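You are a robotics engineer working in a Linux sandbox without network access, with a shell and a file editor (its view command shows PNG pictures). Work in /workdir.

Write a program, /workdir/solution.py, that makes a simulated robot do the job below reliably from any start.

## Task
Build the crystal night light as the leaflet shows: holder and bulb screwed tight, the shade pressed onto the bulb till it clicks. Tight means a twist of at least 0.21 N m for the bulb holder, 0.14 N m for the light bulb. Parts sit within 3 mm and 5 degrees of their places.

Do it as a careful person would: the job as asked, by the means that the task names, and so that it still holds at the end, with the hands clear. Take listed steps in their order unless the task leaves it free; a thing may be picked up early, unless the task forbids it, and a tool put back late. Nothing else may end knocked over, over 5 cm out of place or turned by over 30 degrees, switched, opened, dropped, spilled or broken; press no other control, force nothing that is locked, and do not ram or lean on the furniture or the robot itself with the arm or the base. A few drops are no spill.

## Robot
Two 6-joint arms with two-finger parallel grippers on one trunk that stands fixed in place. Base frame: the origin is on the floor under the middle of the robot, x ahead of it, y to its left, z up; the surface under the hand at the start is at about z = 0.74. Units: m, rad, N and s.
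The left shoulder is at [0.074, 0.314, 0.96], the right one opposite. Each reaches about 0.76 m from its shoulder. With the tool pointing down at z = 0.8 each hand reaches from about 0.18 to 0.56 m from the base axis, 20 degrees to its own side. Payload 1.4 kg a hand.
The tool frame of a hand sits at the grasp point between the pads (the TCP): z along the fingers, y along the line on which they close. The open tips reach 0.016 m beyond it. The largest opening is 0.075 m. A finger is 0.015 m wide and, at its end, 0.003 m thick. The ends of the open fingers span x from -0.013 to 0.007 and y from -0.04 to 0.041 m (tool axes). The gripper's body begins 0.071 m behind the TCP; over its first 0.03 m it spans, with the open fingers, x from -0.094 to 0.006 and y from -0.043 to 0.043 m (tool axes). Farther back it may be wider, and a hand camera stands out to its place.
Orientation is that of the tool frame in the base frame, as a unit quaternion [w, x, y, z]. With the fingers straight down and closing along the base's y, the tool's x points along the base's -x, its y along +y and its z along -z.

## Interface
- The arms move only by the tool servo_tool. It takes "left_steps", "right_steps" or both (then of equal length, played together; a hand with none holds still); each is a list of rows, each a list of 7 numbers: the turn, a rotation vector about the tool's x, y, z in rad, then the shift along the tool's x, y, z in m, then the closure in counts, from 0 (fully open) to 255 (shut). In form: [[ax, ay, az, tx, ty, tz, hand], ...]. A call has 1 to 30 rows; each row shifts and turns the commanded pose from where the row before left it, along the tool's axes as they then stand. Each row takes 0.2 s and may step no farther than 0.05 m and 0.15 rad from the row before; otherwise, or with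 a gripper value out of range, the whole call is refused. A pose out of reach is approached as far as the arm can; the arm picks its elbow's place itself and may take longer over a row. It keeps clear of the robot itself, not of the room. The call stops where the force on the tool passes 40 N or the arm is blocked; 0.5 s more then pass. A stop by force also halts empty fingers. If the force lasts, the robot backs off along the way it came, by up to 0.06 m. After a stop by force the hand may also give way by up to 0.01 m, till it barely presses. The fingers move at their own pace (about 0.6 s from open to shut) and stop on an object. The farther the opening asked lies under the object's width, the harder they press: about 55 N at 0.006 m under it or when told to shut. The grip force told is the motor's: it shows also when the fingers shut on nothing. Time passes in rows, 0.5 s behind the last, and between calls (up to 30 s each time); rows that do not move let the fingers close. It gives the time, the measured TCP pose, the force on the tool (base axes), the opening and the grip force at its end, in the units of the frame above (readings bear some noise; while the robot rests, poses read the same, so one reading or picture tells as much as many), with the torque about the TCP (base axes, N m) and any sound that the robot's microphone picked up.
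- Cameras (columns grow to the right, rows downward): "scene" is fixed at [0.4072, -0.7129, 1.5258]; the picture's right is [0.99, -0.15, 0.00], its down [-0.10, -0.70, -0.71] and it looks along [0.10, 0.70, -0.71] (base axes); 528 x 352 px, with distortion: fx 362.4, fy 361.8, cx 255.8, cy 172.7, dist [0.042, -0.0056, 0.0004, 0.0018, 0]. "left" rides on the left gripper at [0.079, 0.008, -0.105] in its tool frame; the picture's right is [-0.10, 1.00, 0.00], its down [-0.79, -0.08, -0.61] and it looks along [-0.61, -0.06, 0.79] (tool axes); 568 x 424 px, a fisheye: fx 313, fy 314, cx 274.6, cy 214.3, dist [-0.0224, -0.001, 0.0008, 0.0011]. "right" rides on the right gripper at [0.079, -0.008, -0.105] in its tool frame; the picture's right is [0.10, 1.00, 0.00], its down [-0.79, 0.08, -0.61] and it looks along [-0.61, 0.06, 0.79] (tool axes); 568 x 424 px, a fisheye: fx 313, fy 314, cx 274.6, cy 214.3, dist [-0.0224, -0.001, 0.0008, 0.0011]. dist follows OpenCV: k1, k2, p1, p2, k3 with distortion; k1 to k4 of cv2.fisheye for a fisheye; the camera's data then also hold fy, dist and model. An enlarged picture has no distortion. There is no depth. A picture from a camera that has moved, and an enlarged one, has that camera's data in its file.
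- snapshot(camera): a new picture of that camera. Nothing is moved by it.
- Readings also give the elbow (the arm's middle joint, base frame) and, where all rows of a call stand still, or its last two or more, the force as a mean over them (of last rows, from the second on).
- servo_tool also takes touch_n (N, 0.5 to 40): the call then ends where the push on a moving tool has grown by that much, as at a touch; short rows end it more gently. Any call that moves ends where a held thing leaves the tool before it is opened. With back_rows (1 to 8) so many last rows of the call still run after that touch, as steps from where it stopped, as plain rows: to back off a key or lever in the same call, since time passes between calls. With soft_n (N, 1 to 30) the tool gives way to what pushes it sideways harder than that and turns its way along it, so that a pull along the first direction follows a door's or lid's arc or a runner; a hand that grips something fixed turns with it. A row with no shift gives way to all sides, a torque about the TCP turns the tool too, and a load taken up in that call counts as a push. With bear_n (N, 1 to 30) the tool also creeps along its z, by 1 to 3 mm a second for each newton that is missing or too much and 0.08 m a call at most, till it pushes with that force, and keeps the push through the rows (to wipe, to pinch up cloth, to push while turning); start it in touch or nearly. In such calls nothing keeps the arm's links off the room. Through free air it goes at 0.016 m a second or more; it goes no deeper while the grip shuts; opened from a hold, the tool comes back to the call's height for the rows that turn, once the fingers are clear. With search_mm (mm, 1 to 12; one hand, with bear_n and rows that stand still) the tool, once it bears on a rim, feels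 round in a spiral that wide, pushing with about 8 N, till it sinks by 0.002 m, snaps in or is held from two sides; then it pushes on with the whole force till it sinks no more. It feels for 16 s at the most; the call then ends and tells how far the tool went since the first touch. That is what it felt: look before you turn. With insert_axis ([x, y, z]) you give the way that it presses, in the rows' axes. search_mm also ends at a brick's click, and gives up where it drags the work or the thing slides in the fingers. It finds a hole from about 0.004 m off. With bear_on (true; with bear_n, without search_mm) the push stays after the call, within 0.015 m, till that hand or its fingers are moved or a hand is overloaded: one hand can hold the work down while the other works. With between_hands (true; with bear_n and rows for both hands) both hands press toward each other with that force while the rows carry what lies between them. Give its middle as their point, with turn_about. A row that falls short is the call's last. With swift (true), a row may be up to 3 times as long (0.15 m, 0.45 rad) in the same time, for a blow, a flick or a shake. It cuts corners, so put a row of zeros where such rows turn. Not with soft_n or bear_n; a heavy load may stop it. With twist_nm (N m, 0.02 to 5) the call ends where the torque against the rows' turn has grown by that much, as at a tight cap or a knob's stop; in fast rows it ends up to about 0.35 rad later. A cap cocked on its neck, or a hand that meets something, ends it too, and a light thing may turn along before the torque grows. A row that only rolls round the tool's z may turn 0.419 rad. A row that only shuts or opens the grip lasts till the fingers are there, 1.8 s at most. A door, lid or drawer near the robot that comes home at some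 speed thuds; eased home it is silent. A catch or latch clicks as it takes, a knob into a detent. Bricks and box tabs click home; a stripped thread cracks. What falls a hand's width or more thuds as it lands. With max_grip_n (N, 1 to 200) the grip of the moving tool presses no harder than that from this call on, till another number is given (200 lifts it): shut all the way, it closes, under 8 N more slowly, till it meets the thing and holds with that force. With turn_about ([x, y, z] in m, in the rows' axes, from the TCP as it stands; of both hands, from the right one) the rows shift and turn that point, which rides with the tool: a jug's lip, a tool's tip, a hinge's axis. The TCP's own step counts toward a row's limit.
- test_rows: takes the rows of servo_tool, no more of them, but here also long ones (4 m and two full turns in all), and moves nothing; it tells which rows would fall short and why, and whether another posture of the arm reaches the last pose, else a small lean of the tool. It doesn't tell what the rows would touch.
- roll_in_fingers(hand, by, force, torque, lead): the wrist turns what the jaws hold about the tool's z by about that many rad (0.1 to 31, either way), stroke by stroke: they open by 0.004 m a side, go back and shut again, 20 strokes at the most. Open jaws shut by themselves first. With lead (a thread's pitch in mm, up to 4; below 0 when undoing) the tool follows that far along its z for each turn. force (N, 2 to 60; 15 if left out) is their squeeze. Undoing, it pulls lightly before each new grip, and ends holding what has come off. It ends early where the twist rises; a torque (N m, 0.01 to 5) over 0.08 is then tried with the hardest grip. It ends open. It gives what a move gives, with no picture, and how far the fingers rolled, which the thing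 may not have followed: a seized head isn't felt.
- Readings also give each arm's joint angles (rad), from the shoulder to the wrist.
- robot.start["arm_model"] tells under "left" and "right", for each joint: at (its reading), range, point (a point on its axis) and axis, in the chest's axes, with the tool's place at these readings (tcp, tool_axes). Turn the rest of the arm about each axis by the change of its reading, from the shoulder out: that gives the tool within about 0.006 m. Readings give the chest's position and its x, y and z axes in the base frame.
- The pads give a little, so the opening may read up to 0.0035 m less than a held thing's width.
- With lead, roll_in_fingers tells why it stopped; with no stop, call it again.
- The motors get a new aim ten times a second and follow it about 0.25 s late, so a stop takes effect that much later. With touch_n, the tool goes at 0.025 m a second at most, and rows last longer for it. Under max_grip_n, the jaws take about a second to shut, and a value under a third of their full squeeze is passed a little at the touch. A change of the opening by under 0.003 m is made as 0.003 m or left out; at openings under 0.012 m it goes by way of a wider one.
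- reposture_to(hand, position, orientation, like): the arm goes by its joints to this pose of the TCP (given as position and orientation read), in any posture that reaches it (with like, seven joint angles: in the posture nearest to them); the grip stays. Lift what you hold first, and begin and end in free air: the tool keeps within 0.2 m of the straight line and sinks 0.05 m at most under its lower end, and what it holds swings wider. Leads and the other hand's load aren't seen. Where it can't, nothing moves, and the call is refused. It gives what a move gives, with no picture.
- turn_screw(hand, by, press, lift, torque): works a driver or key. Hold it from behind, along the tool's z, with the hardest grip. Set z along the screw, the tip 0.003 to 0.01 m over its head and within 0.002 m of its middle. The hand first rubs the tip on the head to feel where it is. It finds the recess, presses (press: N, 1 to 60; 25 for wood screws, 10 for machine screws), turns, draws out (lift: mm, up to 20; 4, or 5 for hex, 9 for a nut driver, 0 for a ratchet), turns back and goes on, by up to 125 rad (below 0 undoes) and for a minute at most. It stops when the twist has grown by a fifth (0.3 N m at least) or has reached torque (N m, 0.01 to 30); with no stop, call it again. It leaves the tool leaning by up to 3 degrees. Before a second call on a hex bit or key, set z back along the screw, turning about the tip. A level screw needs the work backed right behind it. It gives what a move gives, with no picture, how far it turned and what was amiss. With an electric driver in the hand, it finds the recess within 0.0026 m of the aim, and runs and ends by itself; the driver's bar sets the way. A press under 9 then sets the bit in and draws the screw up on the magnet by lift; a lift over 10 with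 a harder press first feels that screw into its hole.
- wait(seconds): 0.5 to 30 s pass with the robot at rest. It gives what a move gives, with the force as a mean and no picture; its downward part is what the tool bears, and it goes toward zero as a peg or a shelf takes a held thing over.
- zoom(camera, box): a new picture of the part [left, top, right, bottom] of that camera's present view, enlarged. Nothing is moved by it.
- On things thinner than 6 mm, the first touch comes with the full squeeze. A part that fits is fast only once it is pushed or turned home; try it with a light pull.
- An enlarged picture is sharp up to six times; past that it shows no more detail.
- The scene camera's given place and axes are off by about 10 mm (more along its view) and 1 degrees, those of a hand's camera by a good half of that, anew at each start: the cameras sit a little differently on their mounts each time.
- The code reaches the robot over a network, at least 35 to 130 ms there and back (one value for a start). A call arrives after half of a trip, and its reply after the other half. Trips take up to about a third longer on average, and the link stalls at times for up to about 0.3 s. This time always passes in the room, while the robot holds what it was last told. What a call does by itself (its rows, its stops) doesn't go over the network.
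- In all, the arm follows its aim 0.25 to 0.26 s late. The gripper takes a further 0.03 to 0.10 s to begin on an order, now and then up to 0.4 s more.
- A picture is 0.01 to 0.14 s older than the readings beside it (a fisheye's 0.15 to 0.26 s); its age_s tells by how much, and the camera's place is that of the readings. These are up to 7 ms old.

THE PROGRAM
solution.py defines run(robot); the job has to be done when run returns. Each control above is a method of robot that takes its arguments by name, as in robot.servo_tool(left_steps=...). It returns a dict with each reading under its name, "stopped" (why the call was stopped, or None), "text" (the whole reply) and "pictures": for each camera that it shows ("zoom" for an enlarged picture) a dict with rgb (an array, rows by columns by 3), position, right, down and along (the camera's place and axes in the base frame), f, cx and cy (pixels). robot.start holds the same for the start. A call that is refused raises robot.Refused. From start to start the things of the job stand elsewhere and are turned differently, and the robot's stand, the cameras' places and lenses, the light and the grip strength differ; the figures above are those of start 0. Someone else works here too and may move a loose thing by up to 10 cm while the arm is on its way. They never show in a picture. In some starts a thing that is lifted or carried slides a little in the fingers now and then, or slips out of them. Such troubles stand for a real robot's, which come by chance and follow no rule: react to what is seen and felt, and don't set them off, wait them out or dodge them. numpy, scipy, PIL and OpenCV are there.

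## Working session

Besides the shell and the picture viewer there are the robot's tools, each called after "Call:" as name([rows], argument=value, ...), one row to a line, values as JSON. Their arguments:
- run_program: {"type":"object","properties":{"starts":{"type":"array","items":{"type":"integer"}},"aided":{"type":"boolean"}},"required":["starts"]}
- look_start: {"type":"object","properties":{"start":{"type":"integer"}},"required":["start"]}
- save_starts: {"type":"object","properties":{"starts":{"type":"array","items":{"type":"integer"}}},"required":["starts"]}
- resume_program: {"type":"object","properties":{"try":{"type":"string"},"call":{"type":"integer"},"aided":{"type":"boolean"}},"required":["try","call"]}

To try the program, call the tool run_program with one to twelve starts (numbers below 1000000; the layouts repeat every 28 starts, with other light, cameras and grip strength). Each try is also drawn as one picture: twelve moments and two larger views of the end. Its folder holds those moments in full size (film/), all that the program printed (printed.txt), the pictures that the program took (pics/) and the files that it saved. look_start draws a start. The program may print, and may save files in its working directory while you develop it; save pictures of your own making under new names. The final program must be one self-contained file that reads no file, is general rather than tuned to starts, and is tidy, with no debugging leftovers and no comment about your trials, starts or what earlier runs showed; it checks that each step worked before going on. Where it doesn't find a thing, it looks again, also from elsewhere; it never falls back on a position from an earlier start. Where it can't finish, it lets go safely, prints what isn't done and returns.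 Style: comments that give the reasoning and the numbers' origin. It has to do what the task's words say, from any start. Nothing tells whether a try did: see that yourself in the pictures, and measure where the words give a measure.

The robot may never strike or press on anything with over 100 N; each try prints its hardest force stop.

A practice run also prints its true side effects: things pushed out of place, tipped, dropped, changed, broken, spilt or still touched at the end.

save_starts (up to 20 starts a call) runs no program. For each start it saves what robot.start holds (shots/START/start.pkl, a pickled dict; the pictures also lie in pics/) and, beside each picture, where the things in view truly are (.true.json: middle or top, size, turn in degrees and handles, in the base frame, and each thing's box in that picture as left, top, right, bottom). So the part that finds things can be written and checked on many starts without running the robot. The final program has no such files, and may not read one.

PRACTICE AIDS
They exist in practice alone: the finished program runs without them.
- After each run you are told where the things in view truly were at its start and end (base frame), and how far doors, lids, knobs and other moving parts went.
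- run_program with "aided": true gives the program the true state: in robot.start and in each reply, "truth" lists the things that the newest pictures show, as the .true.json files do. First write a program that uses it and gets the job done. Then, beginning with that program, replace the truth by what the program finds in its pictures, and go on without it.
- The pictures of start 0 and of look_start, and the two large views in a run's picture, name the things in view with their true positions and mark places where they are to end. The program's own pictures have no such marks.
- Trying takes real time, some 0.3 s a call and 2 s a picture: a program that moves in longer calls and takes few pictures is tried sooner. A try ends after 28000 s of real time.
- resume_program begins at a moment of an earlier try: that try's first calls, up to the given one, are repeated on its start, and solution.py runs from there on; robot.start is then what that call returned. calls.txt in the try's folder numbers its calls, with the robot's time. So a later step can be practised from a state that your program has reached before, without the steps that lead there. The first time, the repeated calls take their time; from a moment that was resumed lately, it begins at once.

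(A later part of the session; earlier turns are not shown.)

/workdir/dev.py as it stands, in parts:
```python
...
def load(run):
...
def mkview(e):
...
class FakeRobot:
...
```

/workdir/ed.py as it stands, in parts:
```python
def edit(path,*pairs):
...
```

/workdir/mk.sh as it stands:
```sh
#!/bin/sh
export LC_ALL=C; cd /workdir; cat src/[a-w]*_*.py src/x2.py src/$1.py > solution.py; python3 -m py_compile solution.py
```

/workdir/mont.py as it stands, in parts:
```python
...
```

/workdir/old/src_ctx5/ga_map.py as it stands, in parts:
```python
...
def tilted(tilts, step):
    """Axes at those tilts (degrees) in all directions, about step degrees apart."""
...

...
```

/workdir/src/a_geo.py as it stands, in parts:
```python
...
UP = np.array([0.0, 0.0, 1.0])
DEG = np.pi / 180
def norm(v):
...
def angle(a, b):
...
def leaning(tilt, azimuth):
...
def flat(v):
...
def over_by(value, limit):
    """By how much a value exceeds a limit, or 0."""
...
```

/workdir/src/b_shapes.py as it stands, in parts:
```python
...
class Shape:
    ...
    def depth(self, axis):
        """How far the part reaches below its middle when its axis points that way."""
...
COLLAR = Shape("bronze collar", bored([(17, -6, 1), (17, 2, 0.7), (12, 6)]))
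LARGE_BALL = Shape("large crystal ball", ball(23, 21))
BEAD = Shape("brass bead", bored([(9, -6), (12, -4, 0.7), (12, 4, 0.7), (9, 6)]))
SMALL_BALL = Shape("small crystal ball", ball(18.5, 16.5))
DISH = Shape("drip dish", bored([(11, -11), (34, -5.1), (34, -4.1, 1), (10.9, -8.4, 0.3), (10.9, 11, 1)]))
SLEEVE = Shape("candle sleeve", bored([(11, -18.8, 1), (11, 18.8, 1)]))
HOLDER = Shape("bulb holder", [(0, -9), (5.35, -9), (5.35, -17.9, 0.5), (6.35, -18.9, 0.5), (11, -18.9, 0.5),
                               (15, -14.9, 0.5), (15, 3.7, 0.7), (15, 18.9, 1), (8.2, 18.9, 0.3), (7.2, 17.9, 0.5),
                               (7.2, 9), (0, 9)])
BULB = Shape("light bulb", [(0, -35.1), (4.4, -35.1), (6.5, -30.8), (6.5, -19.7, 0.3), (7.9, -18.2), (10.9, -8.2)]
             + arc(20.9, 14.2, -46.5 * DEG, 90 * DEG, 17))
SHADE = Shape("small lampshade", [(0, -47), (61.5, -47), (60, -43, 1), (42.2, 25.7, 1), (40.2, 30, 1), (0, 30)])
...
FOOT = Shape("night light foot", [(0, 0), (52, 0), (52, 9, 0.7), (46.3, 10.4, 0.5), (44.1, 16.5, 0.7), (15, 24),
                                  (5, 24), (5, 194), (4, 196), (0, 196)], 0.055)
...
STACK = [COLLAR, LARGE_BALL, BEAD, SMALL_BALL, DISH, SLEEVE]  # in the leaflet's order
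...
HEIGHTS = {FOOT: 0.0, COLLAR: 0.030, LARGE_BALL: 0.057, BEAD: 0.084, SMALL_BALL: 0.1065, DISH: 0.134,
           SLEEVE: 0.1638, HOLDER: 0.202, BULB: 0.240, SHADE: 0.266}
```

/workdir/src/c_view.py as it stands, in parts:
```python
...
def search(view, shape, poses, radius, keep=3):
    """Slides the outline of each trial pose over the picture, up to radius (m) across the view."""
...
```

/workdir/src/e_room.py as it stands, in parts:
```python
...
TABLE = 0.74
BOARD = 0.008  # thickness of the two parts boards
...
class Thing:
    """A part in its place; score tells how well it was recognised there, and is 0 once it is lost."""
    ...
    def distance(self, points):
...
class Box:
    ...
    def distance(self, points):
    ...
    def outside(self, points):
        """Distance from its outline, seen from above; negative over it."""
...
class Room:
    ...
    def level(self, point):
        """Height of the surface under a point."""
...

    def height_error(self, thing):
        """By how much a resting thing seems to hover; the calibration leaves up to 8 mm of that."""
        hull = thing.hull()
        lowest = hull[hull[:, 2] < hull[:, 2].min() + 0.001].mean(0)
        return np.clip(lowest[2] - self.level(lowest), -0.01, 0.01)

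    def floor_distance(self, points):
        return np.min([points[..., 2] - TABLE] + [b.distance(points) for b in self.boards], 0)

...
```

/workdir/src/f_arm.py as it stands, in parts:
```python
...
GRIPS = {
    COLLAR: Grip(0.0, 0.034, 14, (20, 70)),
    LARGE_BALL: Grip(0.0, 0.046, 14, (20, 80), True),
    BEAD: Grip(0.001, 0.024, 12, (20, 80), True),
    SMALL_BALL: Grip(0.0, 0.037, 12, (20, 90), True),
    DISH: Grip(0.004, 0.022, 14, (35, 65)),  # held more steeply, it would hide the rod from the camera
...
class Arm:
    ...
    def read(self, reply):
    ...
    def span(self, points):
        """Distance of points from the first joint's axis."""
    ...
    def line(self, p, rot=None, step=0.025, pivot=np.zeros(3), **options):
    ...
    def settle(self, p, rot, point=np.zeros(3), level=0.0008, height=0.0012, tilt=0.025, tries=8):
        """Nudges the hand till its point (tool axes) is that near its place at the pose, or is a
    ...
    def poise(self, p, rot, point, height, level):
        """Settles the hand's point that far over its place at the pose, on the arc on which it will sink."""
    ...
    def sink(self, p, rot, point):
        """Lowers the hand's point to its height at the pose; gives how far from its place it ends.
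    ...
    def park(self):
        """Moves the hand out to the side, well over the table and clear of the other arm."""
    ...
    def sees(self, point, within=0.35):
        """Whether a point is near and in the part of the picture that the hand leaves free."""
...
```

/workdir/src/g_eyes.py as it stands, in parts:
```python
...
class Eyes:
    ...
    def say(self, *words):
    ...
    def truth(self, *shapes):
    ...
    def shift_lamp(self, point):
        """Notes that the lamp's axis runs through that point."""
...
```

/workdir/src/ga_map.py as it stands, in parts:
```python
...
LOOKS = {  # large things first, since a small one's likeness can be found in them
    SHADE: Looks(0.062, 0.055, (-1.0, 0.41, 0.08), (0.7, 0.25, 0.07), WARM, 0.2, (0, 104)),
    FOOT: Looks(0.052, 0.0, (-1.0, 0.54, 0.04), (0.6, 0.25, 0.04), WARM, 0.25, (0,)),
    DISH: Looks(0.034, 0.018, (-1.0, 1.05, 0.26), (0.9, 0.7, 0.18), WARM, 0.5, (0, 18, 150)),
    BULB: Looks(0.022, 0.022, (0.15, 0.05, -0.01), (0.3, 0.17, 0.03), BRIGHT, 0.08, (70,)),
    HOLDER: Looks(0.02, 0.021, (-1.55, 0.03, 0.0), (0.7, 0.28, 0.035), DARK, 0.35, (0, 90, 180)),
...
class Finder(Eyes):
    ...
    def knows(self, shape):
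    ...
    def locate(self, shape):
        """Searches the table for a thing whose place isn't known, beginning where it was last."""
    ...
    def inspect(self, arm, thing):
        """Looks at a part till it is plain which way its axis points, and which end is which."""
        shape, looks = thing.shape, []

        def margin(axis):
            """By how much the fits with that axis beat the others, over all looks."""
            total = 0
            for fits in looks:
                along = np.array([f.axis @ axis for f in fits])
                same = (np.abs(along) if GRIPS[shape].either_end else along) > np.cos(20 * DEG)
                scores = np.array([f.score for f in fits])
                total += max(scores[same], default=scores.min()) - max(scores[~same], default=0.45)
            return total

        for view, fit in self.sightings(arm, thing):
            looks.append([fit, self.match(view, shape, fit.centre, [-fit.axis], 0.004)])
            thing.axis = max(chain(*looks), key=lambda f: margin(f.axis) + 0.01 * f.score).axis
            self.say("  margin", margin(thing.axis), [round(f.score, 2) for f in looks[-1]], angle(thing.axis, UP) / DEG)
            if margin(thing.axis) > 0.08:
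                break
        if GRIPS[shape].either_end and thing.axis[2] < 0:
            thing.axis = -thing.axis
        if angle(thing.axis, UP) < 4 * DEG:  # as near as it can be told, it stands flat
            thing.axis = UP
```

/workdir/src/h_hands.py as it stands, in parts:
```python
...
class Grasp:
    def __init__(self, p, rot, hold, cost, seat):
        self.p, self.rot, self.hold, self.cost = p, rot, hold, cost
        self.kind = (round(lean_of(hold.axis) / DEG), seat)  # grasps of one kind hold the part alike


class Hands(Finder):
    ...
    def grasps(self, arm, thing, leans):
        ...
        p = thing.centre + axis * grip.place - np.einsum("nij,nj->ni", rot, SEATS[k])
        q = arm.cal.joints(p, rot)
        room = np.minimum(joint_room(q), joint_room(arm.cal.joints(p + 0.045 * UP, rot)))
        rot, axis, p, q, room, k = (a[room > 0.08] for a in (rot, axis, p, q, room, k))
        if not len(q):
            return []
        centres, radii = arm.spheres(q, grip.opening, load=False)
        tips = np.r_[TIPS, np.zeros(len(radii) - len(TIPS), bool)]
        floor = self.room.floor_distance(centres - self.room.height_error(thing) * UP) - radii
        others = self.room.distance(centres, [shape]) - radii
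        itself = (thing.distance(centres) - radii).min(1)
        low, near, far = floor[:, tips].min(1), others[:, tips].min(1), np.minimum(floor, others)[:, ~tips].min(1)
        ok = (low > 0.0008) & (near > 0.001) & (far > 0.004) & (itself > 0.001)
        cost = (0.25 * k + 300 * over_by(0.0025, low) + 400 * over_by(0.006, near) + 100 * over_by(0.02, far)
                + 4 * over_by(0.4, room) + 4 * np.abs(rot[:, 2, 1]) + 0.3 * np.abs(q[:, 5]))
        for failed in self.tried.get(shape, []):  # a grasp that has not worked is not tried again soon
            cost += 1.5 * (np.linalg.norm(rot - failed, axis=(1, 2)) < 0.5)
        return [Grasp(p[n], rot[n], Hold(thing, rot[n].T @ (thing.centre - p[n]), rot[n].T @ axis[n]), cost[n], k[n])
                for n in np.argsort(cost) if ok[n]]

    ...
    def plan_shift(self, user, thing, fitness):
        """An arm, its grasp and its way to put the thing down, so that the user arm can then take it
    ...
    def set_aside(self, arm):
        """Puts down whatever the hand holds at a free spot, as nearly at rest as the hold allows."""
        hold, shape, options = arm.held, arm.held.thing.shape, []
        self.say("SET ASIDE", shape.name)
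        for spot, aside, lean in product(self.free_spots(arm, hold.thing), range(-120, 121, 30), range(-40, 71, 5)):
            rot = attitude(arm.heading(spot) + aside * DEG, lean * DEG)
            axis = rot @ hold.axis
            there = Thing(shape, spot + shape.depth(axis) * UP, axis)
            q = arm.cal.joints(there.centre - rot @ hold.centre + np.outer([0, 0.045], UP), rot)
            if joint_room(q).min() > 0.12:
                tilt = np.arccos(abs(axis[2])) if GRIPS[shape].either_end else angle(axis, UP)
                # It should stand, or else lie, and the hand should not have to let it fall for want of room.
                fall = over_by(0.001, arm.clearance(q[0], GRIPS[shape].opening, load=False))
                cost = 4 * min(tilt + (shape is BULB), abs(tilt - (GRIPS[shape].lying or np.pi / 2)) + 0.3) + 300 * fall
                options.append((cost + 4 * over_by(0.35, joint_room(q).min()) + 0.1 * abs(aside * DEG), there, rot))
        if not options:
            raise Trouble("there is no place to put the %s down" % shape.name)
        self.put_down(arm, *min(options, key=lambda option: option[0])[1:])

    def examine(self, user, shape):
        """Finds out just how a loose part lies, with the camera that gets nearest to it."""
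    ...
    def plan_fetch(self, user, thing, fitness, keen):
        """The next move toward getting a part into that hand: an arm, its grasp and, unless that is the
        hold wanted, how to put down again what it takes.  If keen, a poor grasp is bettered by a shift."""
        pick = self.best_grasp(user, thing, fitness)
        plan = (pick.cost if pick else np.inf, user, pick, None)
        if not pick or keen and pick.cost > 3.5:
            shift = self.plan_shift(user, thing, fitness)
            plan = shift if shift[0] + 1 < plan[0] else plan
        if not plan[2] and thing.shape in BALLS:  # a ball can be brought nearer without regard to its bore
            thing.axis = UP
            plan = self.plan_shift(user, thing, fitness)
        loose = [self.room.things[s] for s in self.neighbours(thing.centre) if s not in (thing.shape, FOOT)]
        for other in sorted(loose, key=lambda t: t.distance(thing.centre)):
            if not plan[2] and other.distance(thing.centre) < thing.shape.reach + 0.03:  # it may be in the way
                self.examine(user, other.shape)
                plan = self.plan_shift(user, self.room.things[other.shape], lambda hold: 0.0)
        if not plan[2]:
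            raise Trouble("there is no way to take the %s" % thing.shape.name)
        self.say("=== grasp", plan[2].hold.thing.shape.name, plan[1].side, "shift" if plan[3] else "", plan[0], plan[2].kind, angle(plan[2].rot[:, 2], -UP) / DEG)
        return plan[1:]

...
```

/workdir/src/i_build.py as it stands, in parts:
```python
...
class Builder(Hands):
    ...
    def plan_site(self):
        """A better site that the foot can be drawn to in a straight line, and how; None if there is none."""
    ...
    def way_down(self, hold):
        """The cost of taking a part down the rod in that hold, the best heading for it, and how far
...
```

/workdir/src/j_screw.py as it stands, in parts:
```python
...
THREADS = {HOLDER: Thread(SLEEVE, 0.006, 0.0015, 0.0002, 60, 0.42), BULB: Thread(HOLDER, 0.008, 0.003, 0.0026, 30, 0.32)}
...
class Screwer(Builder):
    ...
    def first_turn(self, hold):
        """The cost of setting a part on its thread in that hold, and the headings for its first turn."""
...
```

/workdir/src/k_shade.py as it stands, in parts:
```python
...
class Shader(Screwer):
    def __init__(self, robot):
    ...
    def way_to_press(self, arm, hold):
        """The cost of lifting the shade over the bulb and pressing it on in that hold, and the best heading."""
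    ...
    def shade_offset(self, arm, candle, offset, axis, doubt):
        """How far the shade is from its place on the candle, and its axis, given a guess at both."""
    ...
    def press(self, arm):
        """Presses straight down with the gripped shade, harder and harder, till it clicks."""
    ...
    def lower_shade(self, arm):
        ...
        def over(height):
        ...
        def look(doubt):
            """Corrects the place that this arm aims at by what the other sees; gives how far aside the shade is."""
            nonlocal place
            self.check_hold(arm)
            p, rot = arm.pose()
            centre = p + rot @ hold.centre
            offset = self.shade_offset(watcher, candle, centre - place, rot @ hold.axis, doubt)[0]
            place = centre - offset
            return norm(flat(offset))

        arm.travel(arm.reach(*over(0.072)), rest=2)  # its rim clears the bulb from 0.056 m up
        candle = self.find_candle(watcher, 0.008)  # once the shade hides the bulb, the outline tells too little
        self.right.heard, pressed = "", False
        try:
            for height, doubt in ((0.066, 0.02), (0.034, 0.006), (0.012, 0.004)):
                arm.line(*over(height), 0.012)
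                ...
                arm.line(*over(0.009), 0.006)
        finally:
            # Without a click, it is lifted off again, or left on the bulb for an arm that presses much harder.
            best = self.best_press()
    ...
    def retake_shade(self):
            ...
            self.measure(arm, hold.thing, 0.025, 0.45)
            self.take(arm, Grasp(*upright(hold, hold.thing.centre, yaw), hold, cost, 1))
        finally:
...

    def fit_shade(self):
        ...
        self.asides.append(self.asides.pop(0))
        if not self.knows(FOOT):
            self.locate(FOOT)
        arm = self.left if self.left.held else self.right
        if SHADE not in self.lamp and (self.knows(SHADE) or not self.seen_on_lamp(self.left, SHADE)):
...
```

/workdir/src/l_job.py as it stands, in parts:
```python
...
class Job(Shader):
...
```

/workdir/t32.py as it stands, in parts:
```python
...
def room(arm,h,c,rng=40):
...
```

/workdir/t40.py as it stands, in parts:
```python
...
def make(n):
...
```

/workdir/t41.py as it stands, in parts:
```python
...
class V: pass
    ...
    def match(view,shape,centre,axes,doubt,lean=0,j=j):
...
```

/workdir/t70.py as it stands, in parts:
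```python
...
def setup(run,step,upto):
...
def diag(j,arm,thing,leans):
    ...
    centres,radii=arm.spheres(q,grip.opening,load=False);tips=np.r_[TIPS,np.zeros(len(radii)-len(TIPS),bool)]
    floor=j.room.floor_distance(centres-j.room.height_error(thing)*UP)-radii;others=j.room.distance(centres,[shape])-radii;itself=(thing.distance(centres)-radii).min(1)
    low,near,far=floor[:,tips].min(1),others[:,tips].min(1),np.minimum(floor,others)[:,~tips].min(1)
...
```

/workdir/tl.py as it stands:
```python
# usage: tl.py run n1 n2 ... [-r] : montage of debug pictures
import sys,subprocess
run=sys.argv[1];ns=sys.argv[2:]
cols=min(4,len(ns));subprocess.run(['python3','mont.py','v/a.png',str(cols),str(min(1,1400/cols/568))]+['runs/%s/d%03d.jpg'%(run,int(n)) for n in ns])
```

```bash
cd /workdir && cat > t73.py <<'E'
import re,sys,glob,numpy as np
for run in sorted(glob.glob('runs/'+sys.argv[1]+'_start*')):
    L=open(run+'/log.txt').read().split('\n');th=[];rod=[];lean=0
    for i,l in enumerate(L):
        w=l.split()
        if len(w)>2 and w[1]=='thread': th.append('%.1f/%.2f'%(float(w[2]),float(w[3])))
        m=re.match(r'\d+ #(\d+) rod ([\d.]+)/\S+ rod \[(.*?)\]',l)
        if m: rod.append('#%s %s d%.1f [%s]'%(m[1],m[2],np.hypot(*np.array(m[3].split(),float)[:2]),' '.join(th)));th=[]
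        if ' hold ' in l: lean=float(w[-2])
        if len(w)>1 and w[1]=='down':
            v=np.array(re.search(r'\[(.*?)\]',l)[1].split(),float);nm=re.findall(r'; (.*?) \[',L[i+1])
            if v[2]>4 or (len(sys.argv)>2 and nm and sys.argv[2] in nm[0]): print(run[-3:],nm and nm[0],'lean %d'%lean,'MISS' if v[2]>4 else 'ok',*rod[-2:])
E
python3 t73.py 043 sleeve; python3 tl.py 043_start128 123 125; cp v/a.png v/a1.png; python3 tl.py 043_start149 130 132; cp v/a.png v/a2.png; python3 tl.py 043_start144 111 113; python3 -c "
import cv2,numpy as np
I=[cv2.imread('v/%s.png'%n) for n in ('a1','a2','a')];I=[i[:350,:700] for i in I];cv2.imwrite('v/a.png',np.vstack([np.hstack(I[:2]),np.hstack([I[2],I[2]*0])]))"
```

```text
124 sleeve lean 41 ok #116 0.91 d1.1 [-0.3/0.65] #118 0.88 d0.8 [-0.8/0.51]
127 s bead lean 58 MISS #82 0.80 d2.6 [-0.2/0.79] #84 0.74 d1.3 [-0.0/0.74]
127 sleeve lean 41 ok #128 0.85 d3.9 [-0.5/0.74] #130 0.86 d1.8 [-0.5/0.65]
128 sleeve lean 84 MISS #123 0.79 d3.6 [-1.6/0.63] #125 0.86 d4.2 [1.1/0.48 2.0/0.48]
128 sleeve lean 89 ok #128 0.77 d6.3 [-0.0/0.69 -0.6/0.70] #130 0.92 d0.7 [-2.2/0.47]
142 sleeve lean 40 ok #111 0.94 d0.1 [-0.7/0.70] #113 0.93 d0.6 [-1.1/0.65]
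144 sleeve lean 72 MISS #111 0.80 d2.6 [0.2/0.79] #113 0.75 d0.5 [-1.4/0.66]
144 sleeve lean 82 ok #115 0.69 d3.0 [-0.8/0.85] #117 0.81 d2.7 [-0.9/0.66 -1.2/0.65]
146 sleeve lean 35 ok #131 0.85 d2.6 [-0.8/0.68] #133 0.80 d0.4 [-0.9/0.58]
149 sleeve lean 68 MISS #130 0.74 d1.4 [0.1/0.82] #132 0.67 d3.9 [-0.5/0.67 -0.8/0.66]
149 sleeve lean 70 ok #134 0.84 d4.1 [-0.3/0.87] #136 0.76 d1.8 [-1.2/0.63]
154 sleeve lean 35 ok #125 0.94 d2.0 [-0.3/0.69] #127 0.92 d1.8 [-1.3/0.52]
156 sleeve lean 84 ok #128 0.78 d2.3 [-1.8/0.58] #130 0.77 d1.3 [-1.3/0.45]
157 sleeve lean 39 ok #127 0.93 d1.6 [0.2/0.50] #129 0.93 d1.8 [-1.8/0.51]
```

View /workdir/v/a.png

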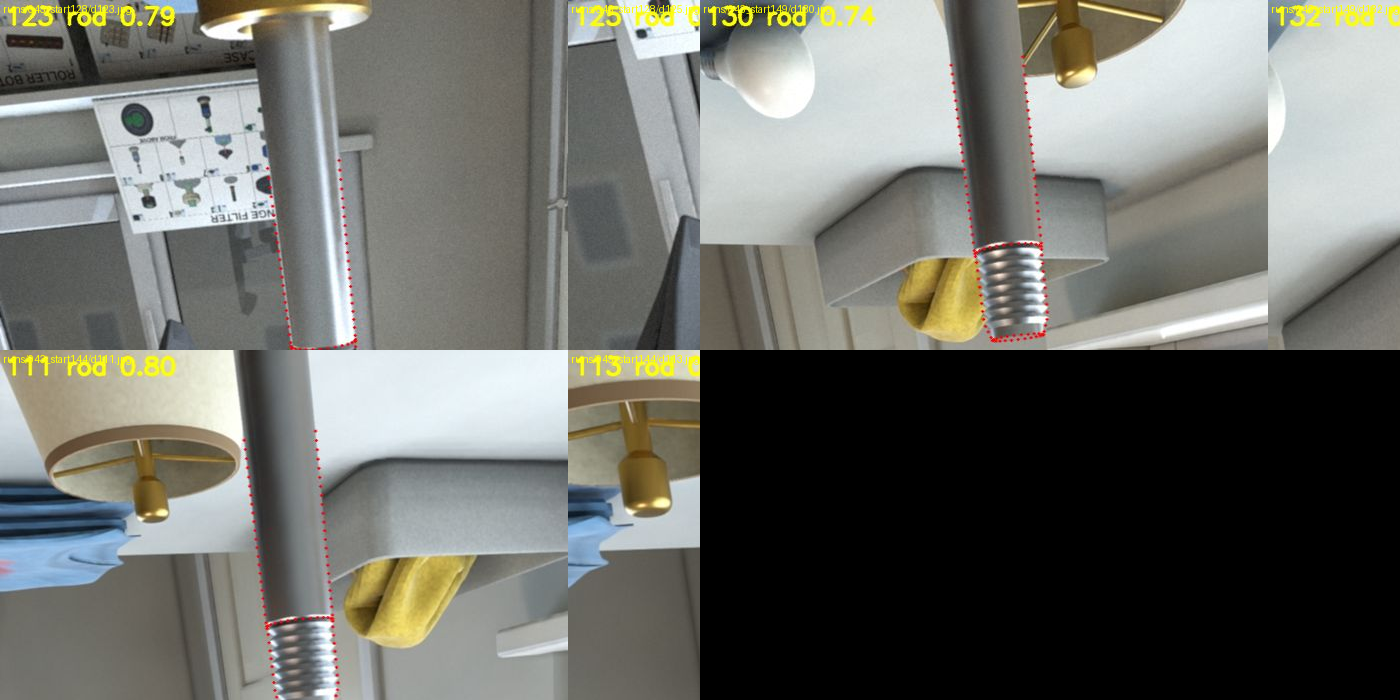

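```bash
cd /workdir && python3 tl.py 043_start142 125 129 && sed -n '/def knows/,/def visit/p;/def lookouts/,/def sightings/p' src/ga_map.py
```

```text
    def knows(self, shape):
        return shape in self.room.things and self.room.things[shape].score > 0

    def identify(self, view, shape, centre, doubt, step):
        """The best fit of a part near that place, whichever way it rests."""
        if shape is FOOT:  # it carries along what is on its rod
            view.screens = [Thing(s, centre + HEIGHTS[s] * UP, UP) for s in self.lamp[1:]]
        return self.match(view, shape, centre, tilted(LOOKS[shape].tilts, step), doubt, 0.05 if shape is FOOT else 0.2)

    def in_the_open(self, point, eye, things):
        """Whether a point is neither in nor behind one of those things, the leaflet with its drawings or a wall."""
        sight = np.linspace(point, eye, 80)
        return all(t.distance(sight).min() > 0 for t in things + self.room.walls)

    def confirm(self, arm, rough, least, doubt):
        """Enlarges what may be a part.  If it fits with more than that score, and its size in the picture puts
        it within doubt (m) of the table, the part is taken to be there; gives that fit, or None."""
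        shape, things = rough.shape, self.room.things
        view = arm.zoom(rough.centre, 1.3 * shape.size + 0.006)
        fit = self.identify(view, shape, rough.centre, 0.005 + 0.15 * shape.size, 15)
        thing = Thing(shape, fit.centre, UP if shape is FOOT else fit.axis, fit.score)
        thing.mark = Mark(*self.room.rest_height(thing))
        self.show(view, [fit], "new", fit.centre * 1000, angle(fit.axis, UP) / DEG, (fit.centre[2] - thing.mark.height) * 1000, rough.score, least)
        if fit.score < least or abs(fit.centre[2] - thing.mark.height) > doubt:
            return None
        if shape in things:
            arm.cal.forget(things[shape].mark)
        things[shape] = thing
        arm.cal.note(view, fit, thing.mark)
        if shape is FOOT:
            self.shift_lamp(fit.centre)
        return fit

    def scan(self, arm, shapes, doubt):
        """Takes a picture and looks in it for those parts in turn, each within doubt (m) of its place if it has one."""
        view, height = arm.snapshot(), TABLE + 0.02
        top = top_view(view, height)
        taken = [t for s, t in self.placed().items() if s not in shapes and not (s in self.lamp and FOOT in shapes)]
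        for shape in shapes:
            known = self.room.things[shape] if self.knows(shape) else None
            wide, shown, near, others = 0.008 + 0.45 * shape.size, 0.4 if shape is FOOT and self.lamp[1:] else 0.7, [], []
            for place in blobs(shape, blanked(top, view, height, taken)):
                if norm(place - view.eye) < 0.55 and self.in_the_open(place + 0.015 * UP, view.eye, taken):
                    (near if known and norm(flat(known.centre - place)) < doubt + shape.radius / 2 else others).append(place)
            fits = [self.match(view, shape, place, [known.axis], wide) for place in near]
            best = max((f for f in fits if f.score > 0.5 and f.shown > shown), key=lambda f: f.score, default=None)
            if best:
                arm.cal.note(view, best, known.mark)
                sight = best.centre - view.eye
                known.centre = view.eye + sight * (known.centre[2] - view.eye[2]) / sight[2]
            fits = [self.identify(view, shape, place, wide, 30) for place in others[:5] if not best or known.score < 0.68]
            for rough in sorted((f for f in fits if f.score > 0.42 and f.shown > shown), key=lambda f: -f.score)[:2]:
                # Likenesses fit with up to 0.57, the parts themselves with 0.6 to 0.9.  One elsewhere has to
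                # fit better than the first, unless that is gone and may have been moved there.
                moved = known and not best and norm(known.centre - rough.centre) < 0.13
                fit = self.confirm(arm, rough, 0.6 if moved else known.score + 0.03 if known else 0.48 if shape is FOOT else 0.56, doubt)
                if fit:
                    known, best = self.room.things[shape], fit
            view.screens = []
            if best:
                taken.append(Thing(shape, best.centre, best.axis))
        self.show(view, [Fit(t.shape, t.centre, t.axis) for t in taken], "scan", quiet=True)
        return view

    def comb(self, arm, shape, point):
        """Looks for a part's outline all round a point, since its colour doesn't stand out on or against another."""
        others = [t for s, t in self.placed().items() if not (s in self.lamp and shape is FOOT)]
        for x, y in sorted(product((-1, 0, 1), repeat=2), key=np.linalg.norm):
            place = np.r_[point[:2] + 0.08 * np.array([x, y]), TABLE + LOOKS[shape].height]
            if arm.sees(place, 0.45) and not self.knows(shape):
                view = arm.zoom(place, shape.size + 0.045)
                view.screens = [t for t in others if norm(flat(t.centre - place)) < 0.2]
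                rough = self.identify(view, shape, place, 0.045, 25)
                self.show(view, [rough], "comb", rough.centre * 1000)
                if rough.score > 0.5 and rough.shown > 0.5 and self.in_the_open(rough.centre + 0.003 * UP, view.eye, others):
                    self.confirm(arm, rough, 0.6, 0.03)

    def visit(self, arm, p, rot):
    def lookouts(self, arm, places, point=None):
        """Takes the hand to each of those lookouts in turn; given a point, to those that face it first."""
        mirror = MIRROR[arm.side]
        poses = [(np.array(place[:3]) * mirror, attitude(place[3] * DEG * mirror[1], place[4] * DEG)) for place in places]
        if point is not None:
            poses.sort(key=lambda pose: angle(pose[1].T @ (point - pose[0]) - arm.cal.eye, CLEAR_SIGHT))
        return (pose for pose in poses if self.visit(arm, *pose))

    def close_looks(self, arm, thing, ways):
        """Takes the camera near to a thing, in each of those ways in turn."""
        for lean, aside in ways:
            rot = attitude(arm.heading(thing.centre) + aside * DEG, lean * DEG)
            if self.visit(arm, thing.centre - rot @ (arm.cal.eye + (0.16 + 2 * thing.shape.size) * CLEAR_SIGHT), rot):
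                yield lean, aside

    def calibrate(self, arm):
        places = arm.cal.solve()
        for thing in self.room.things.values():
            thing.centre = places.get(thing.mark, thing.centre)

    def survey(self, arm):
        """Calibrates the arm and maps its half of the table."""
        views = []
        for _ in self.lookouts(arm, LOOKOUTS):
            if not arm.cal.tips:
                arm.grip(WIDEST)
                self.find_fingertips(arm)
                arm.grip(0)  # shut fingers hide less
                self.calibrate(arm)
            # Errors of 6 degrees misplace a thing by 5 cm at first.
            views.append(self.scan(arm, [s for s in LOOKS if s in OWN[arm.side]], 0.05 if len(views) < 3 else 0.025))
            self.calibrate(arm)
        if not arm.cal.tips or len(arm.cal.sightings) < 6:
            raise Trouble("the %s camera has seen too little to guide its hand" % arm.side)
        for view in views:
            (view.eye, view.axes), view.tool = arm.cal.camera(view.q), arm.cal.tool(view.q)
        top = merged([top_view(view, TABLE + BOARD / 2) for view in views])
        self.room.add_board(find_board(top, arm.side), STUDS[arm.side])
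        self.room.front = max(self.room.front, front_edge(top))
        for shape in self.room.things.keys() & OWN[arm.side]:
            thing = self.room.things[shape]
            thing.mark.height, thing.mark.doubt = self.room.rest_height(thing)
        self.calibrate(arm)
        self.views[arm.side] = views

    def map_table(self):
        """Surveys both halves of the table, and notes what the hands must keep off."""
        for arm in (self.right, self.left):
            if arm.side not in self.views:
                if self.views:
                    arm.other.park()
                self.survey(arm)
        leaflet = find_leaflet(self.views["right"] + self.views["left"])
        self.say("leaflet", leaflet.centre * 1000, np.arctan2(*leaflet.axes[1::-1, 0]) / DEG)
        # The table stands against a wall on the left, which leaves room for the board and the parts round it.
        wall = max(0.58, self.room.boards[1].centre[1] + 0.27)
        self.room.walls += [leaflet, Box([0.4, wall + 0.1, 1], [1, 0.1, 1])]
        for thing in self.room.things.values():
            if leaflet.distance(thing.centre) < -0.005:  # one of its drawings
                thing.score = 0

    def owner(self, shape):
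        return self.left if shape in OWN["left"] else self.right

    def neighbours(self, point):
        """The parts that lie loose round a point, the large ones first."""
        held = [arm.held.thing.shape for arm in (self.left, self.right) if arm.held]
        return [s for s in LOOKS if self.knows(s) and s not in held and (s not in self.lamp or not self.lamp[1:])
                and norm(flat(self.room.things[s].centre - point)) < 0.25]

    def locate(self, shape):
        """Searches the table for a thing whose place isn't known, beginning where it was last."""
        owner, last = self.owner(shape), self.room.things.get(shape)
        point = last and np.r_[last.centre[:2], TABLE]
        self.say("LOCATE", shape.name)
        for arm in (owner, owner.other):
            arm.other.park()
            arm.closure = 255
            for n, _ in enumerate(self.lookouts(arm, LOOKOUTS + OUTPOSTS, point)):
                # A part that has fallen may have pushed others aside.
                self.scan(arm, (self.neighbours(point) if last and shape is not FOOT else []) + [shape], 0.025)
                if last and n in (1, 2, 3):
                    self.comb(arm, shape, point)
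                if self.knows(shape):
                    self.truth(shape)
                    return
        raise Trouble("the %s can't be found" % shape.name)

    def look_round(self, arm, centre):
        """Checks from above that the loose things round a point have stayed put."""
        arm.other.park()
        arm.closure = 255
        if next(self.lookouts(arm, LOOKOUTS, centre), None):
            self.scan(arm, self.neighbours(centre), 0.025)

    def sightings(self, arm, thing):
```

View /workdir/v/a.png

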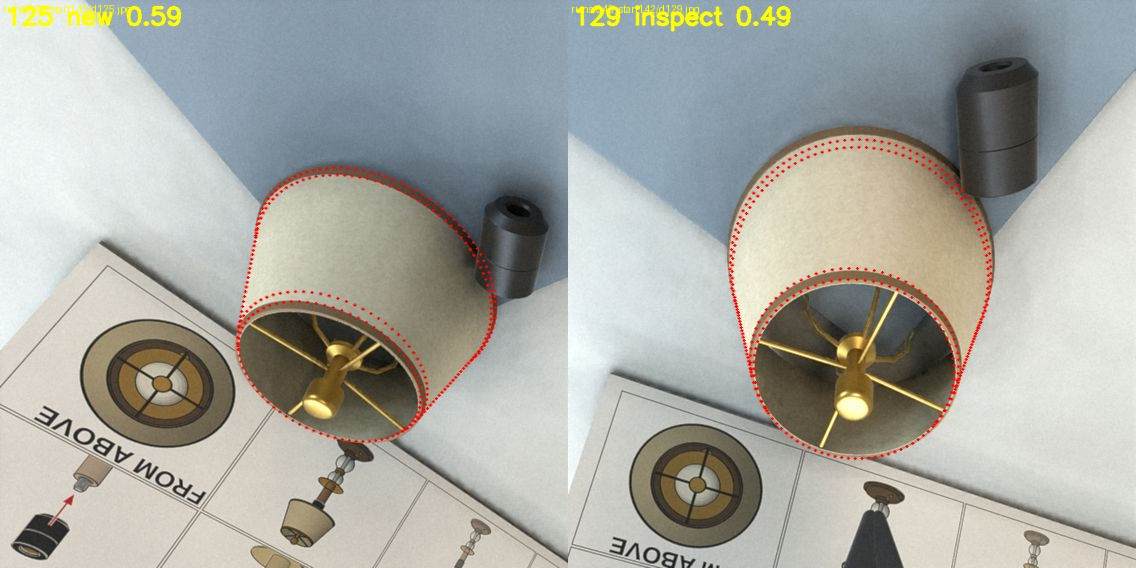

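```bash
cd /workdir && grep -n "^LOOKS" -B8 -A14 src/ga_map.py | cut -c1-170; grep -n "def tilted" -A8 src/*.py | cut -d- -f3- | head -12; cat > t74.py <<'E'
from dev import *
import sys,time
j=Job(FakeRobot(19))
for run in sorted(glob.glob('runs/04[123]_*')):
  if not os.path.isdir(run): continue
  o=[]
  for e in load(run[5:]):
    if e[1] in('new','inspect') and e[4][0][0]==SHADE.name and .4<e[4][0][3]<.72:
        v=mkview(e);t0=time.time();f=j.match(v,SHADE,e[4][0][1],tilted([0,5,10],5 if e[1]=='inspect' else 5),.016,.2)
        o.append('#%d %.2f>%.2f t%.0f %.1fs'%(e[0],e[4][0][3],f.score,angle(f.axis,UP)/DEG,time.time()-t0))
  if o: print(run[5:8],run[-3:],*o[:4])
E
python3 t74.py
```

```text
12-    much at least; and the tilts (degrees) at which it can rest, on the level or over a board's edge."""
13-
14-    def __init__(self, size, height, colour, bounds, mix, contrast, tilts):
15-        self.size, self.height, self.colour, self.bounds = size, height, np.array(colour), np.array(bounds)
16-        self.mix, self.contrast, self.tilts = np.array(mix, np.float32), contrast, tilts
17-
18-
19-WARM, DARK, BRIGHT = (0, 1, 3), (-1, 0, 0), (1, 1, 0)
20:LOOKS = {  # large things first, since a small one's likeness can be found in them
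21-    SHADE: Looks(0.062, 0.055, (-1.0, 0.41, 0.08), (0.7, 0.25, 0.07), WARM, 0.2, (0, 104)),
22-    FOOT: Looks(0.052, 0.0, (-1.0, 0.54, 0.04), (0.6, 0.25, 0.04), WARM, 0.25, (0,)),
23-    DISH: Looks(0.034, 0.018, (-1.0, 1.05, 0.26), (0.9, 0.7, 0.18), WARM, 0.5, (0, 18, 150)),
24-    BULB: Looks(0.022, 0.022, (0.15, 0.05, -0.01), (0.3, 0.17, 0.03), BRIGHT, 0.08, (70,)),
25-    HOLDER: Looks(0.02, 0.021, (-1.55, 0.03, 0.0), (0.7, 0.28, 0.035), DARK, 0.35, (0, 90, 180)),
26-    COLLAR: Looks(0.017, 0.012, (-1.1, 0.56, 0.04), (0.7, 0.22, 0.04), WARM, 0.3, (0, 22, 90, 180)),
27-    SLEEVE: Looks(0.017, 0.022, (-0.8, 0.46, -0.02), (0.8, 0.24, 0.03), WARM, 0.15, (0, 90)),
28-    BEAD: Looks(0.012, 0.012, (-0.9, 0.85, 0.22), (0.8, 0.45, 0.12), WARM, 0.5, (0, 40, 90)),
29-    LARGE_BALL: Looks(0.023, 0.026, (-0.45, 0.11, 0.045), (0.6, 0.22, 0.03), WARM, 0.07, (0,)),
30-    SMALL_BALL: Looks(0.019, 0.022, (-0.45, 0.11, 0.045), (0.6, 0.22, 0.03), WARM, 0.07, (0,)),
31-}
32-# The boards' pegs and socket block, which hold nothing: (ahead, left, width, height) from the middle, mm.
33-STUDS = {"left": [(-75, 70, 9, 10), (-75, -70, 9, 10), (-51, 0, 9, 10), (54, 70, 9, 10), (54, -70, 9, 10), (69, 0, 9, 10)],
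34-         "right": [(-75, 61, 31, 14), (-75, -51, 9, 10)]}
src/a_geo.py:61:def tilted(tilts, step):
    """Axes at those tilts (degrees) in all directions, about step degrees apart."""
    return [leaning(t * DEG, a) for t in tilts
            for a in np.linspace(0, 2 * np.pi, max(1, int(360 * np.sin(t * DEG) / step)), endpoint=False)]


def flat(v):
    return np.asarray(v) * [1.0, 1.0, 0.0]

041 112 #2 0.40>0.18 t6 0.2s #21 0.45>0.25 t0 0.2s
041 113 #2 0.41>0.18 t8 0.2s #13 0.42>0.26 t11 0.2s
041 116 #2 0.69>0.83 t3 0.2s #19 0.46>0.24 t9 0.2s
041 117 #3 0.40>0.22 t10 0.2s #12 0.42>0.28 t10 0.2s #15 0.45>0.22 t1 0.2s
041 120 #16 0.41>0.18 t1 0.2s
041 121 #18 0.58>0.87 t5 0.2s
041 122 #2 0.56>0.86 t4 0.2s #20 0.42>0.23 t12 0.2s
041 128 #8 0.68>0.76 t5 0.2s
041 129 #7 0.70>0.82 t5 0.2s #10 0.59>0.85 t5 0.2s #13 0.71>0.82 t5 0.2s #16 0.70>0.84 t5 0.2s
042 113 #3 0.44>0.35 t5 0.2s #14 0.43>0.29 t10 0.2s
042 120 #16 0.41>0.19 t8 0.2s
042 121 #16 0.59>0.87 t5 0.2s #161 0.58>0.86 t5 0.2s
042 123 #2 0.45>0.22 t14 0.2s #8 0.56>0.80 t6 0.2s #11 0.66>0.78 t6 0.2s #15 0.53>0.82 t6 0.2s
042 124 #15 0.46>0.27 t7 0.2s
042 125 #2 0.48>0.89 t10 0.2s #11 0.41>0.23 t10 0.2s #205 0.59>0.81 t6 0.2s
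042 127 #2 0.60>0.86 t4 0.2s #13 0.44>0.16 t13 0.2s
042 128 #8 0.66>0.78 t5 0.2s #12 0.42>0.24 t9 0.2s #15 0.45>0.23 t10 0.2s
042 131 #2 0.62>0.84 t5 0.2s #9 0.43>0.42 t1 0.2s #19 0.42>0.42 t1 0.2s
043 113 #2 0.40>0.17 t8 0.2s
043 127 #2 0.62>0.85 t4 0.2s #3 0.57>0.29 t10 0.2s #14 0.41>0.13 t12 0.2s #19 0.46>0.24 t9 0.2s
043 141 #2 0.44>0.21 t10 0.2s
043 142 #2 0.44>0.21 t7 0.2s #8 0.63>0.83 t6 0.2s #18 0.57>0.88 t6 0.2s #116 0.61>0.83 t7 0.2s
043 144 #17 0.46>0.27 t9 0.2s
043 146 #9 0.43>0.29 t10 0.2s #20 0.43>0.29 t9 0.2s
043 149 #19 0.57>0.85 t5 0.2s
043 156 #2 0.41>0.26 t10 0.2s #8 0.67>0.79 t5 0.2s #14 0.46>0.24 t10 0.2s #23 0.43>0.23 t9 0.2s
043 157 #7 0.62>0.85 t7 0.2s #12 0.60>0.87 t6 0.2s #13 0.42>0.19 t10 0.2s #15 0.72>0.83 t5 0.2s
```

```bash
cd /workdir && python3 - <<'E'
from ed import edit
edit('src/a_geo.py','''    """Axes at those tilts (degrees) in all directions, about step degrees apart."""''','''    """Axes at those tilts (degrees) in six directions or more, about step degrees apart."""''',
 "max(1, int(360 * np.sin(t * DEG) / step)), endpoint=False)]","max(6, int(360 * np.sin(t * DEG) / step)) if t % 180 else 1, endpoint=False)]")
edit('src/ga_map.py',"WARM, 0.2, (0, 104))","WARM, 0.2, (0, 6, 104))",
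 "            if margin(thing.axis) > 0.08:\n","            if margin(thing.axis) > 0.08 and (thing.axis[2] > -0.5 or len(looks) > 2):  # upside down is unlikely\n")
edit('src/e_room.py',('    def height_error(self, thing):','    def floor_distance'),'''    def floor_distance_at(self, thing, points):
        """Distance to the table and the boards for a hand that is guided by its view of a resting thing.

        The calibration leaves heights off by up to 8 mm, so the floor is taken to be where the thing
        touches it, and nowhere lower.
        """
        hull = thing.hull()
        levels = TABLE + BOARD * np.any([b.outside(hull) < -0.002 for b in self.boards], 0)
        hover = np.clip(np.min(hull[:, 2] - levels), -0.01, 0.01)
        return np.minimum(self.floor_distance(points - hover * UP), points[..., 2] - hull[:, 2].min())

''')
edit('src/h_hands.py',
'''    def __init__(self, p, rot, hold, cost, seat):
        self.p, self.rot, self.hold, self.cost = p, rot, hold, cost
''','''    def __init__(self, p, rot, hold, cost=0.0, seat=0, cramped=False):
        self.p, self.rot, self.hold, self.cost, self.cramped = p, rot, hold, cost, cramped
''',
"self.room.floor_distance(centres - self.room.height_error(thing) * UP) - radii","self.room.floor_distance_at(thing, centres) - radii",
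'''        ok = (low > 0.0008) & (near > 0.001) & (far > 0.004) & (itself > 0.001)
        cost = (0.25 * k + 300 * over_by(0.0025, low) + 400 * over_by(0.006, near) + 100 * over_by(0.02, far)
''','''        # Where there is no better way, the hand may brush what lies around.
        lack = np.max([2 * over_by(0.0008, low), over_by(0.001, near), over_by(0.004, far), 2 * over_by(0.001, itself)], 0)
        cost = (0.25 * k + 300 * over_by(0.0025, low) + 400 * over_by(0.006, near) + 100 * over_by(0.02, far) + 2000 * lack
''',
'''rot[n].T @ axis[n]), cost[n], k[n])
                for n in np.argsort(cost) if ok[n]]''','''rot[n].T @ axis[n]), cost[n], k[n], lack[n] > 0.001)
                for n in np.argsort(cost) if lack[n] < 0.005]''',
'''            if not plan[2] and other.distance(thing.centre) < thing.shape.reach + 0.03:  # it may be in the way
                self.examine(user, other.shape)
                plan = self.plan_shift(user, self.room.things[other.shape], lambda hold: 0.0)
''','''            if (not plan[2] or keen and plan[2].cramped) and other.distance(thing.centre) < thing.shape.reach + 0.03:
                self.examine(user, other.shape)  # it may be in the way
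                shift = self.plan_shift(user, self.room.things[other.shape], lambda hold: 0.0)
                plan = shift if shift[0] + 2 < plan[0] else plan
''',
'''        self.say("SET ASIDE", shape.name)
''','''        self.say("SET ASIDE", shape.name)
        arm.other.park()
''')
edit('src/i_build.py','''            if not self.knows(FOOT):
                self.locate(FOOT)
            plan = self.plan_site()''','''            for shape in LOOKS:  # the hand sweeps low over the table, so nothing may lie there unknown
                if not self.knows(shape):
                    self.locate(shape)
            plan = self.plan_site()''')
edit('src/k_shade.py',
'''            """Corrects the place that this arm aims at by what the other sees; gives how far aside the shade is."""''','''            """Corrects the place that this arm aims at by what the other sees."""''',
'''            offset = self.shade_offset(watcher, candle, centre - place, rot @ hold.axis, doubt)[0]
            place = centre - offset
            return norm(flat(offset))
''','''            place = centre - self.shade_offset(watcher, candle, centre - place, rot @ hold.axis, doubt)[0]
''',
('            for height, doubt in ((0.066, 0.02)','        finally:\n            # Without'),
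'''            for height, doubt in ((0.066, 0.02), (0.034, 0.006), (0.014, 0.004)):
                arm.line(*over(height), 0.012)
                arm.settle(*over(height), hold.centre, 0.0012, 0.003, 0.015, 5)
                look(doubt)
            # The clip takes only within 2 mm of the bulb's axis.  It meets the bulb 1 to 2 mm over its place.
            arm.poise(*over(0), hold.centre, 0.009, 0.0007)
            look(0.004)
            for _ in range(3):
                self.say("  step", arm.poise(*over(0), hold.centre, 0.009, 0.0007))
                miss = arm.sink(*over(-0.001), hold.centre)
                self.say("  sunk", miss * 1000)
                if norm(miss[:2]) < 0.0025:
                    self.truth(SHADE, BULB)
                    self.press(arm)
                    pressed = True
                    break
                arm.line(*over(0.009), 0.006)
''',
"hold, cost, 1))","hold))")
E
grep -n "height_error" src/[a-l]*_*.py; sed -i 's/floor=j.room.floor_distance(centres-j.room.height_error(thing)\*UP)-radii/floor=j.room.floor_distance_at(thing,centres)-radii/; s/,.herr %.1f.%(1000\*j.room.height_error(thing))//' t70.py; python3 t70.py 043_start113 1 57 "bronze collar" | head -4
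cat > t75.py <<'E'
from t70 import *
for run,step,n,sh in (('043_start113',1,57,COLLAR),('043_start146',7,137,HOLDER),('043_start142',7,127,HOLDER)):
    j,SH=setup(run,step,n);j.examine=lambda *a:print('examine',a[1].name)
    user,fit=(j.left,lambda h:j.way_down(h)[0]) if sh in STACK else (j.right,lambda h:j.first_turn(h)[0])
    if sh is COLLAR: j.shift_lamp(np.array([.38,-.1]))
    try: p=j.plan_fetch(user,j.room.things[sh],fit,True);print(p[1].cost,p[1].cramped,p[2] and (p[2].cost,p[2].hold.thing.centre,p[2].hold.thing.axis))
    except Trouble as e: print(e)
E
python3 t75.py
```

```text
[0.32 0.24 0.75] [-0.   -0.01  1.  ] [array([ 0.42, -0.31,  0.74]), array([0.46, 0.23, 0.74])]
left cands 4470 in reach 3748
  pass each [ 773 3748 2132 3748]
   [ 2.7 46.1 29.5  5.9] seat 5 lean 0 tilt 0 room 0.66
=== grasp bronze collar left  2.0262119613129785 (35, np.int64(5)) 35.31106193524685
2.0262119613129785 False None
=== grasp bulb holder right shift 20.0 (100, np.int64(5)) 13.372232128372838
4.56364964906359 False (np.float64(1.7036186329667276), array([ 0.4 , -0.44,  0.76]), array([0.3 , 0.95, 0.  ]))
=== grasp bulb holder right shift 20.0 (130, np.int64(4)) 41.09330007183059
4.778042685934104 False (np.float64(2.68208947585844), array([ 0.43, -0.3 ,  0.76]), array([-0.09,  1.  ,  0.  ]))
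```

```bash
cd /workdir && sed -n '1,/^if __name__/p' t40.py | cut -c1-200
```

```text
from t23 import *
import sys,traceback
def make(n):
    j=Job(FakeRobot(n));T=truth(n);j.say=lambda *w:print(*w)
    for nm,t in T.items():
        c=np.array(t['centre'])
        if nm in SH:
            s=SH[nm]
            if s is FOOT: c[2]=TABLE
            ax=leaning(t['tilt']*DEG,t['yaw']*DEG)
            if s in BALLS and ax[2]<0: ax=-ax
            j.room.things[s]=Thing(s,c,ax)
        elif 'board' in nm:
            side='left' if 'crystal' in nm else 'right'
            j.room.add_board(Box([c[0],c[1],TABLE+BOARD/2],BOARD_HALF,turn(UP*(t['yaw']+90)*DEG)),STUDS[side])
    for s,t in j.room.things.items():
        if s is not FOOT: t.centre[2]=max(t.centre[2],j.room.level(t.centre)+s.depth(t.axis)) if angle(t.axis,UP)>1.2 else t.centre[2]
    j.room.front=0.2;j.room.walls.append(Box([.4,max(.58,max(b.centre[1] for b in j.room.boards)+.27)+.1,1],[1,.1,1]))
    for a in (j.left,j.right):
        m=MIRROR[a.side];a.q=a.reach(np.array([0.25,0.52,1.0])*m,attitude(0.8*m[1],0.5))
    return j
if __name__=='__main__':
```

```bash
cd /workdir && cat > t76.py <<'E'
# Monte Carlo of the fetch planner after a part has been moved or dropped
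from t40 import *
seed=int(sys.argv[1]);rng=np.random.default_rng(seed);t00=time.time();R={}
ORDER=STACK+[HOLDER,BULB,SHADE]
POSES={COLLAR:(0,0,90,180),LARGE_BALL:(0,30,60,85),SMALL_BALL:(0,30,60,85),BEAD:(0,90),DISH:(0,0,18,150),SLEEVE:(0,90,90),HOLDER:(0,90,90,180),BULB:(72,),SHADE:(0,0,0,104)}
only=[s for s in ORDER if len(sys.argv)<4 or sys.argv[3] in s.name]
while time.time()-t00<float(sys.argv[2]):
    n=int(rng.integers(20));j=make(n);j.say=lambda *w:None;j.examine=lambda *a:None;sh=only[rng.integers(len(only))]
    pl=j.plan_site()
    if pl: j.shift_lamp(pl[0])
    foot=j.room.things[FOOT].centre
    for s in ORDER[:ORDER.index(sh)]: j.lamp.append(s);j.room.things[s]=Thing(s,np.r_[foot[:2],TABLE+HEIGHTS[s]],UP)
    t=j.room.things[sh];tilt=rng.choice(POSES[sh]);c0=t.centre.copy() if rng.random()<.8 else foot
    for _ in range(200):
        t.axis=leaning(tilt*DEG,rng.random()*6.28) if tilt else UP.copy();t.centre=c0+.1*rng.random()**.5*leaning(np.pi/2,rng.random()*6.28)
        t.centre[2]=j.room.level(t.centre)+sh.depth(t.axis);H=t.hull()
        if j.room.distance(H,[sh]).min()>0 and j.room.floor_distance(H).min()>-.001 and t.centre[0]>.22: break
    else: continue
    user,fit=(j.left,lambda h:j.way_down(h)[0]) if sh in STACK else (j.right,(lambda h:j.first_turn(h)[0]) if sh in THREADS else lambda h:j.way_to_press(j.right,h)[0])
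    start=(t.centre.round(2),int(np.arctan2(t.axis[1],t.axis[0])/DEG));o='';res='LOOP'
    for k in range(8):
        try: arm,pick,drop=j.plan_fetch(user,j.room.things[sh],fit,k<2)
        except Trouble: res='NOWAY';break
        o+=('n' if pick.hold.thing.shape is not sh else 's' if drop else 'g')+'*'*bool(pick.cramped)
        if not drop: res='ok';break
        th=drop.hold.thing;m=j.room.things[th.shape];m.centre,m.axis=th.centre.copy(),th.axis.copy()
        if GRIPS[th.shape].either_end and m.axis[2]<0: m.axis=-m.axis
    R.setdefault((sh.name,int(tilt)),[]).append(o if res=='ok' else res)
    if res!='ok' and not (sh,tilt) in((DISH,150),(SHADE,104),(COLLAR,180)): print(n,sh.name,tilt,*start,res,o,'span %.2f %.2f'%(j.left.span(start[0]),j.right.span(start[0])),flush=True)
from collections import Counter
for k in sorted(R): print(k,dict(Counter(R[k])))
E
export OMP_NUM_THREADS=1; (python3 t76.py 1 500 > v/mc1.txt 2>&1 &); python3 t76.py 2 500 > v/mc2.txt 2>&1; sleep 20; cat v/mc1.txt | cut -c1-150; grep -v "^(" v/mc2.txt | cut -c1-150;  grep "^(" v/mc2.txt | grep "LOOP\|NOWAY"
```

```text
6 candle sleeve 90 [0.26 0.06 0.75] 144 NOWAY  span 0.31 0.41
('brass bead', 0) {'g': 14, 'sg': 2, 'ng': 1}
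('brass bead', 90) {'g': 7, 'sg': 1}
('bronze collar', 0) {'g': 15}
('bronze collar', 90) {'g': 3, 'sg': 1, 'nsg': 1}
('bronze collar', 180) {'s*g': 1, 'sg': 4, 'ssg': 1, 'nsg': 1, 'ss*g': 1}
('bulb holder', 0) {'g': 5}
('bulb holder', 90) {'g': 7, 'sg': 7, 'nsg': 1}
('bulb holder', 180) {'sg': 2, 's*sg': 1, 's*g': 1}
('candle sleeve', 0) {'g': 4}
('candle sleeve', 90) {'g': 16, 'sg': 6, 'NOWAY': 1}
('drip dish', 0) {'g': 14}
('drip dish', 18) {'g': 8, 'sg': 1}
('drip dish', 150) {'NOWAY': 9}
('large crystal ball', 0) {'g': 2}
('large crystal ball', 30) {'sg': 6}
('large crystal ball', 60) {'sg': 8}
('large crystal ball', 85) {'sg': 6, 's*g': 1, 'ssg': 1}
('light bulb', 72) {'g': 18, 'sg': 14}
('small crystal ball', 0) {'g': 5}
('small crystal ball', 30) {'sg': 7}
('small crystal ball', 60) {'sg': 3, 'g': 1}
('small crystal ball', 85) {'sg': 6}
('small lampshade', 0) {'g': 18, 's*g': 6}
('small lampshade', 104) {'sg': 5, 'g': 1}
13 small lampshade 0 [0.29 0.06 0.79] 0 NOWAY  span 0.33 0.43
('drip dish', 150) {'NOWAY': 12}
('small lampshade', 0) {'g': 18, 's*g': 6, 'NOWAY': 1}
('small lampshade', 104) {'NOWAY': 2, 'sg': 6, 'g': 2, 's*g': 2}
```

```bash
cd /workdir
python3 t41.py 1 6 && ./mk.sh e0
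```

```text
--- 1
   end 10 t 479 calls 263 cpu 9
--- 6
   end 10 t 514 calls 285 cpu 12
```

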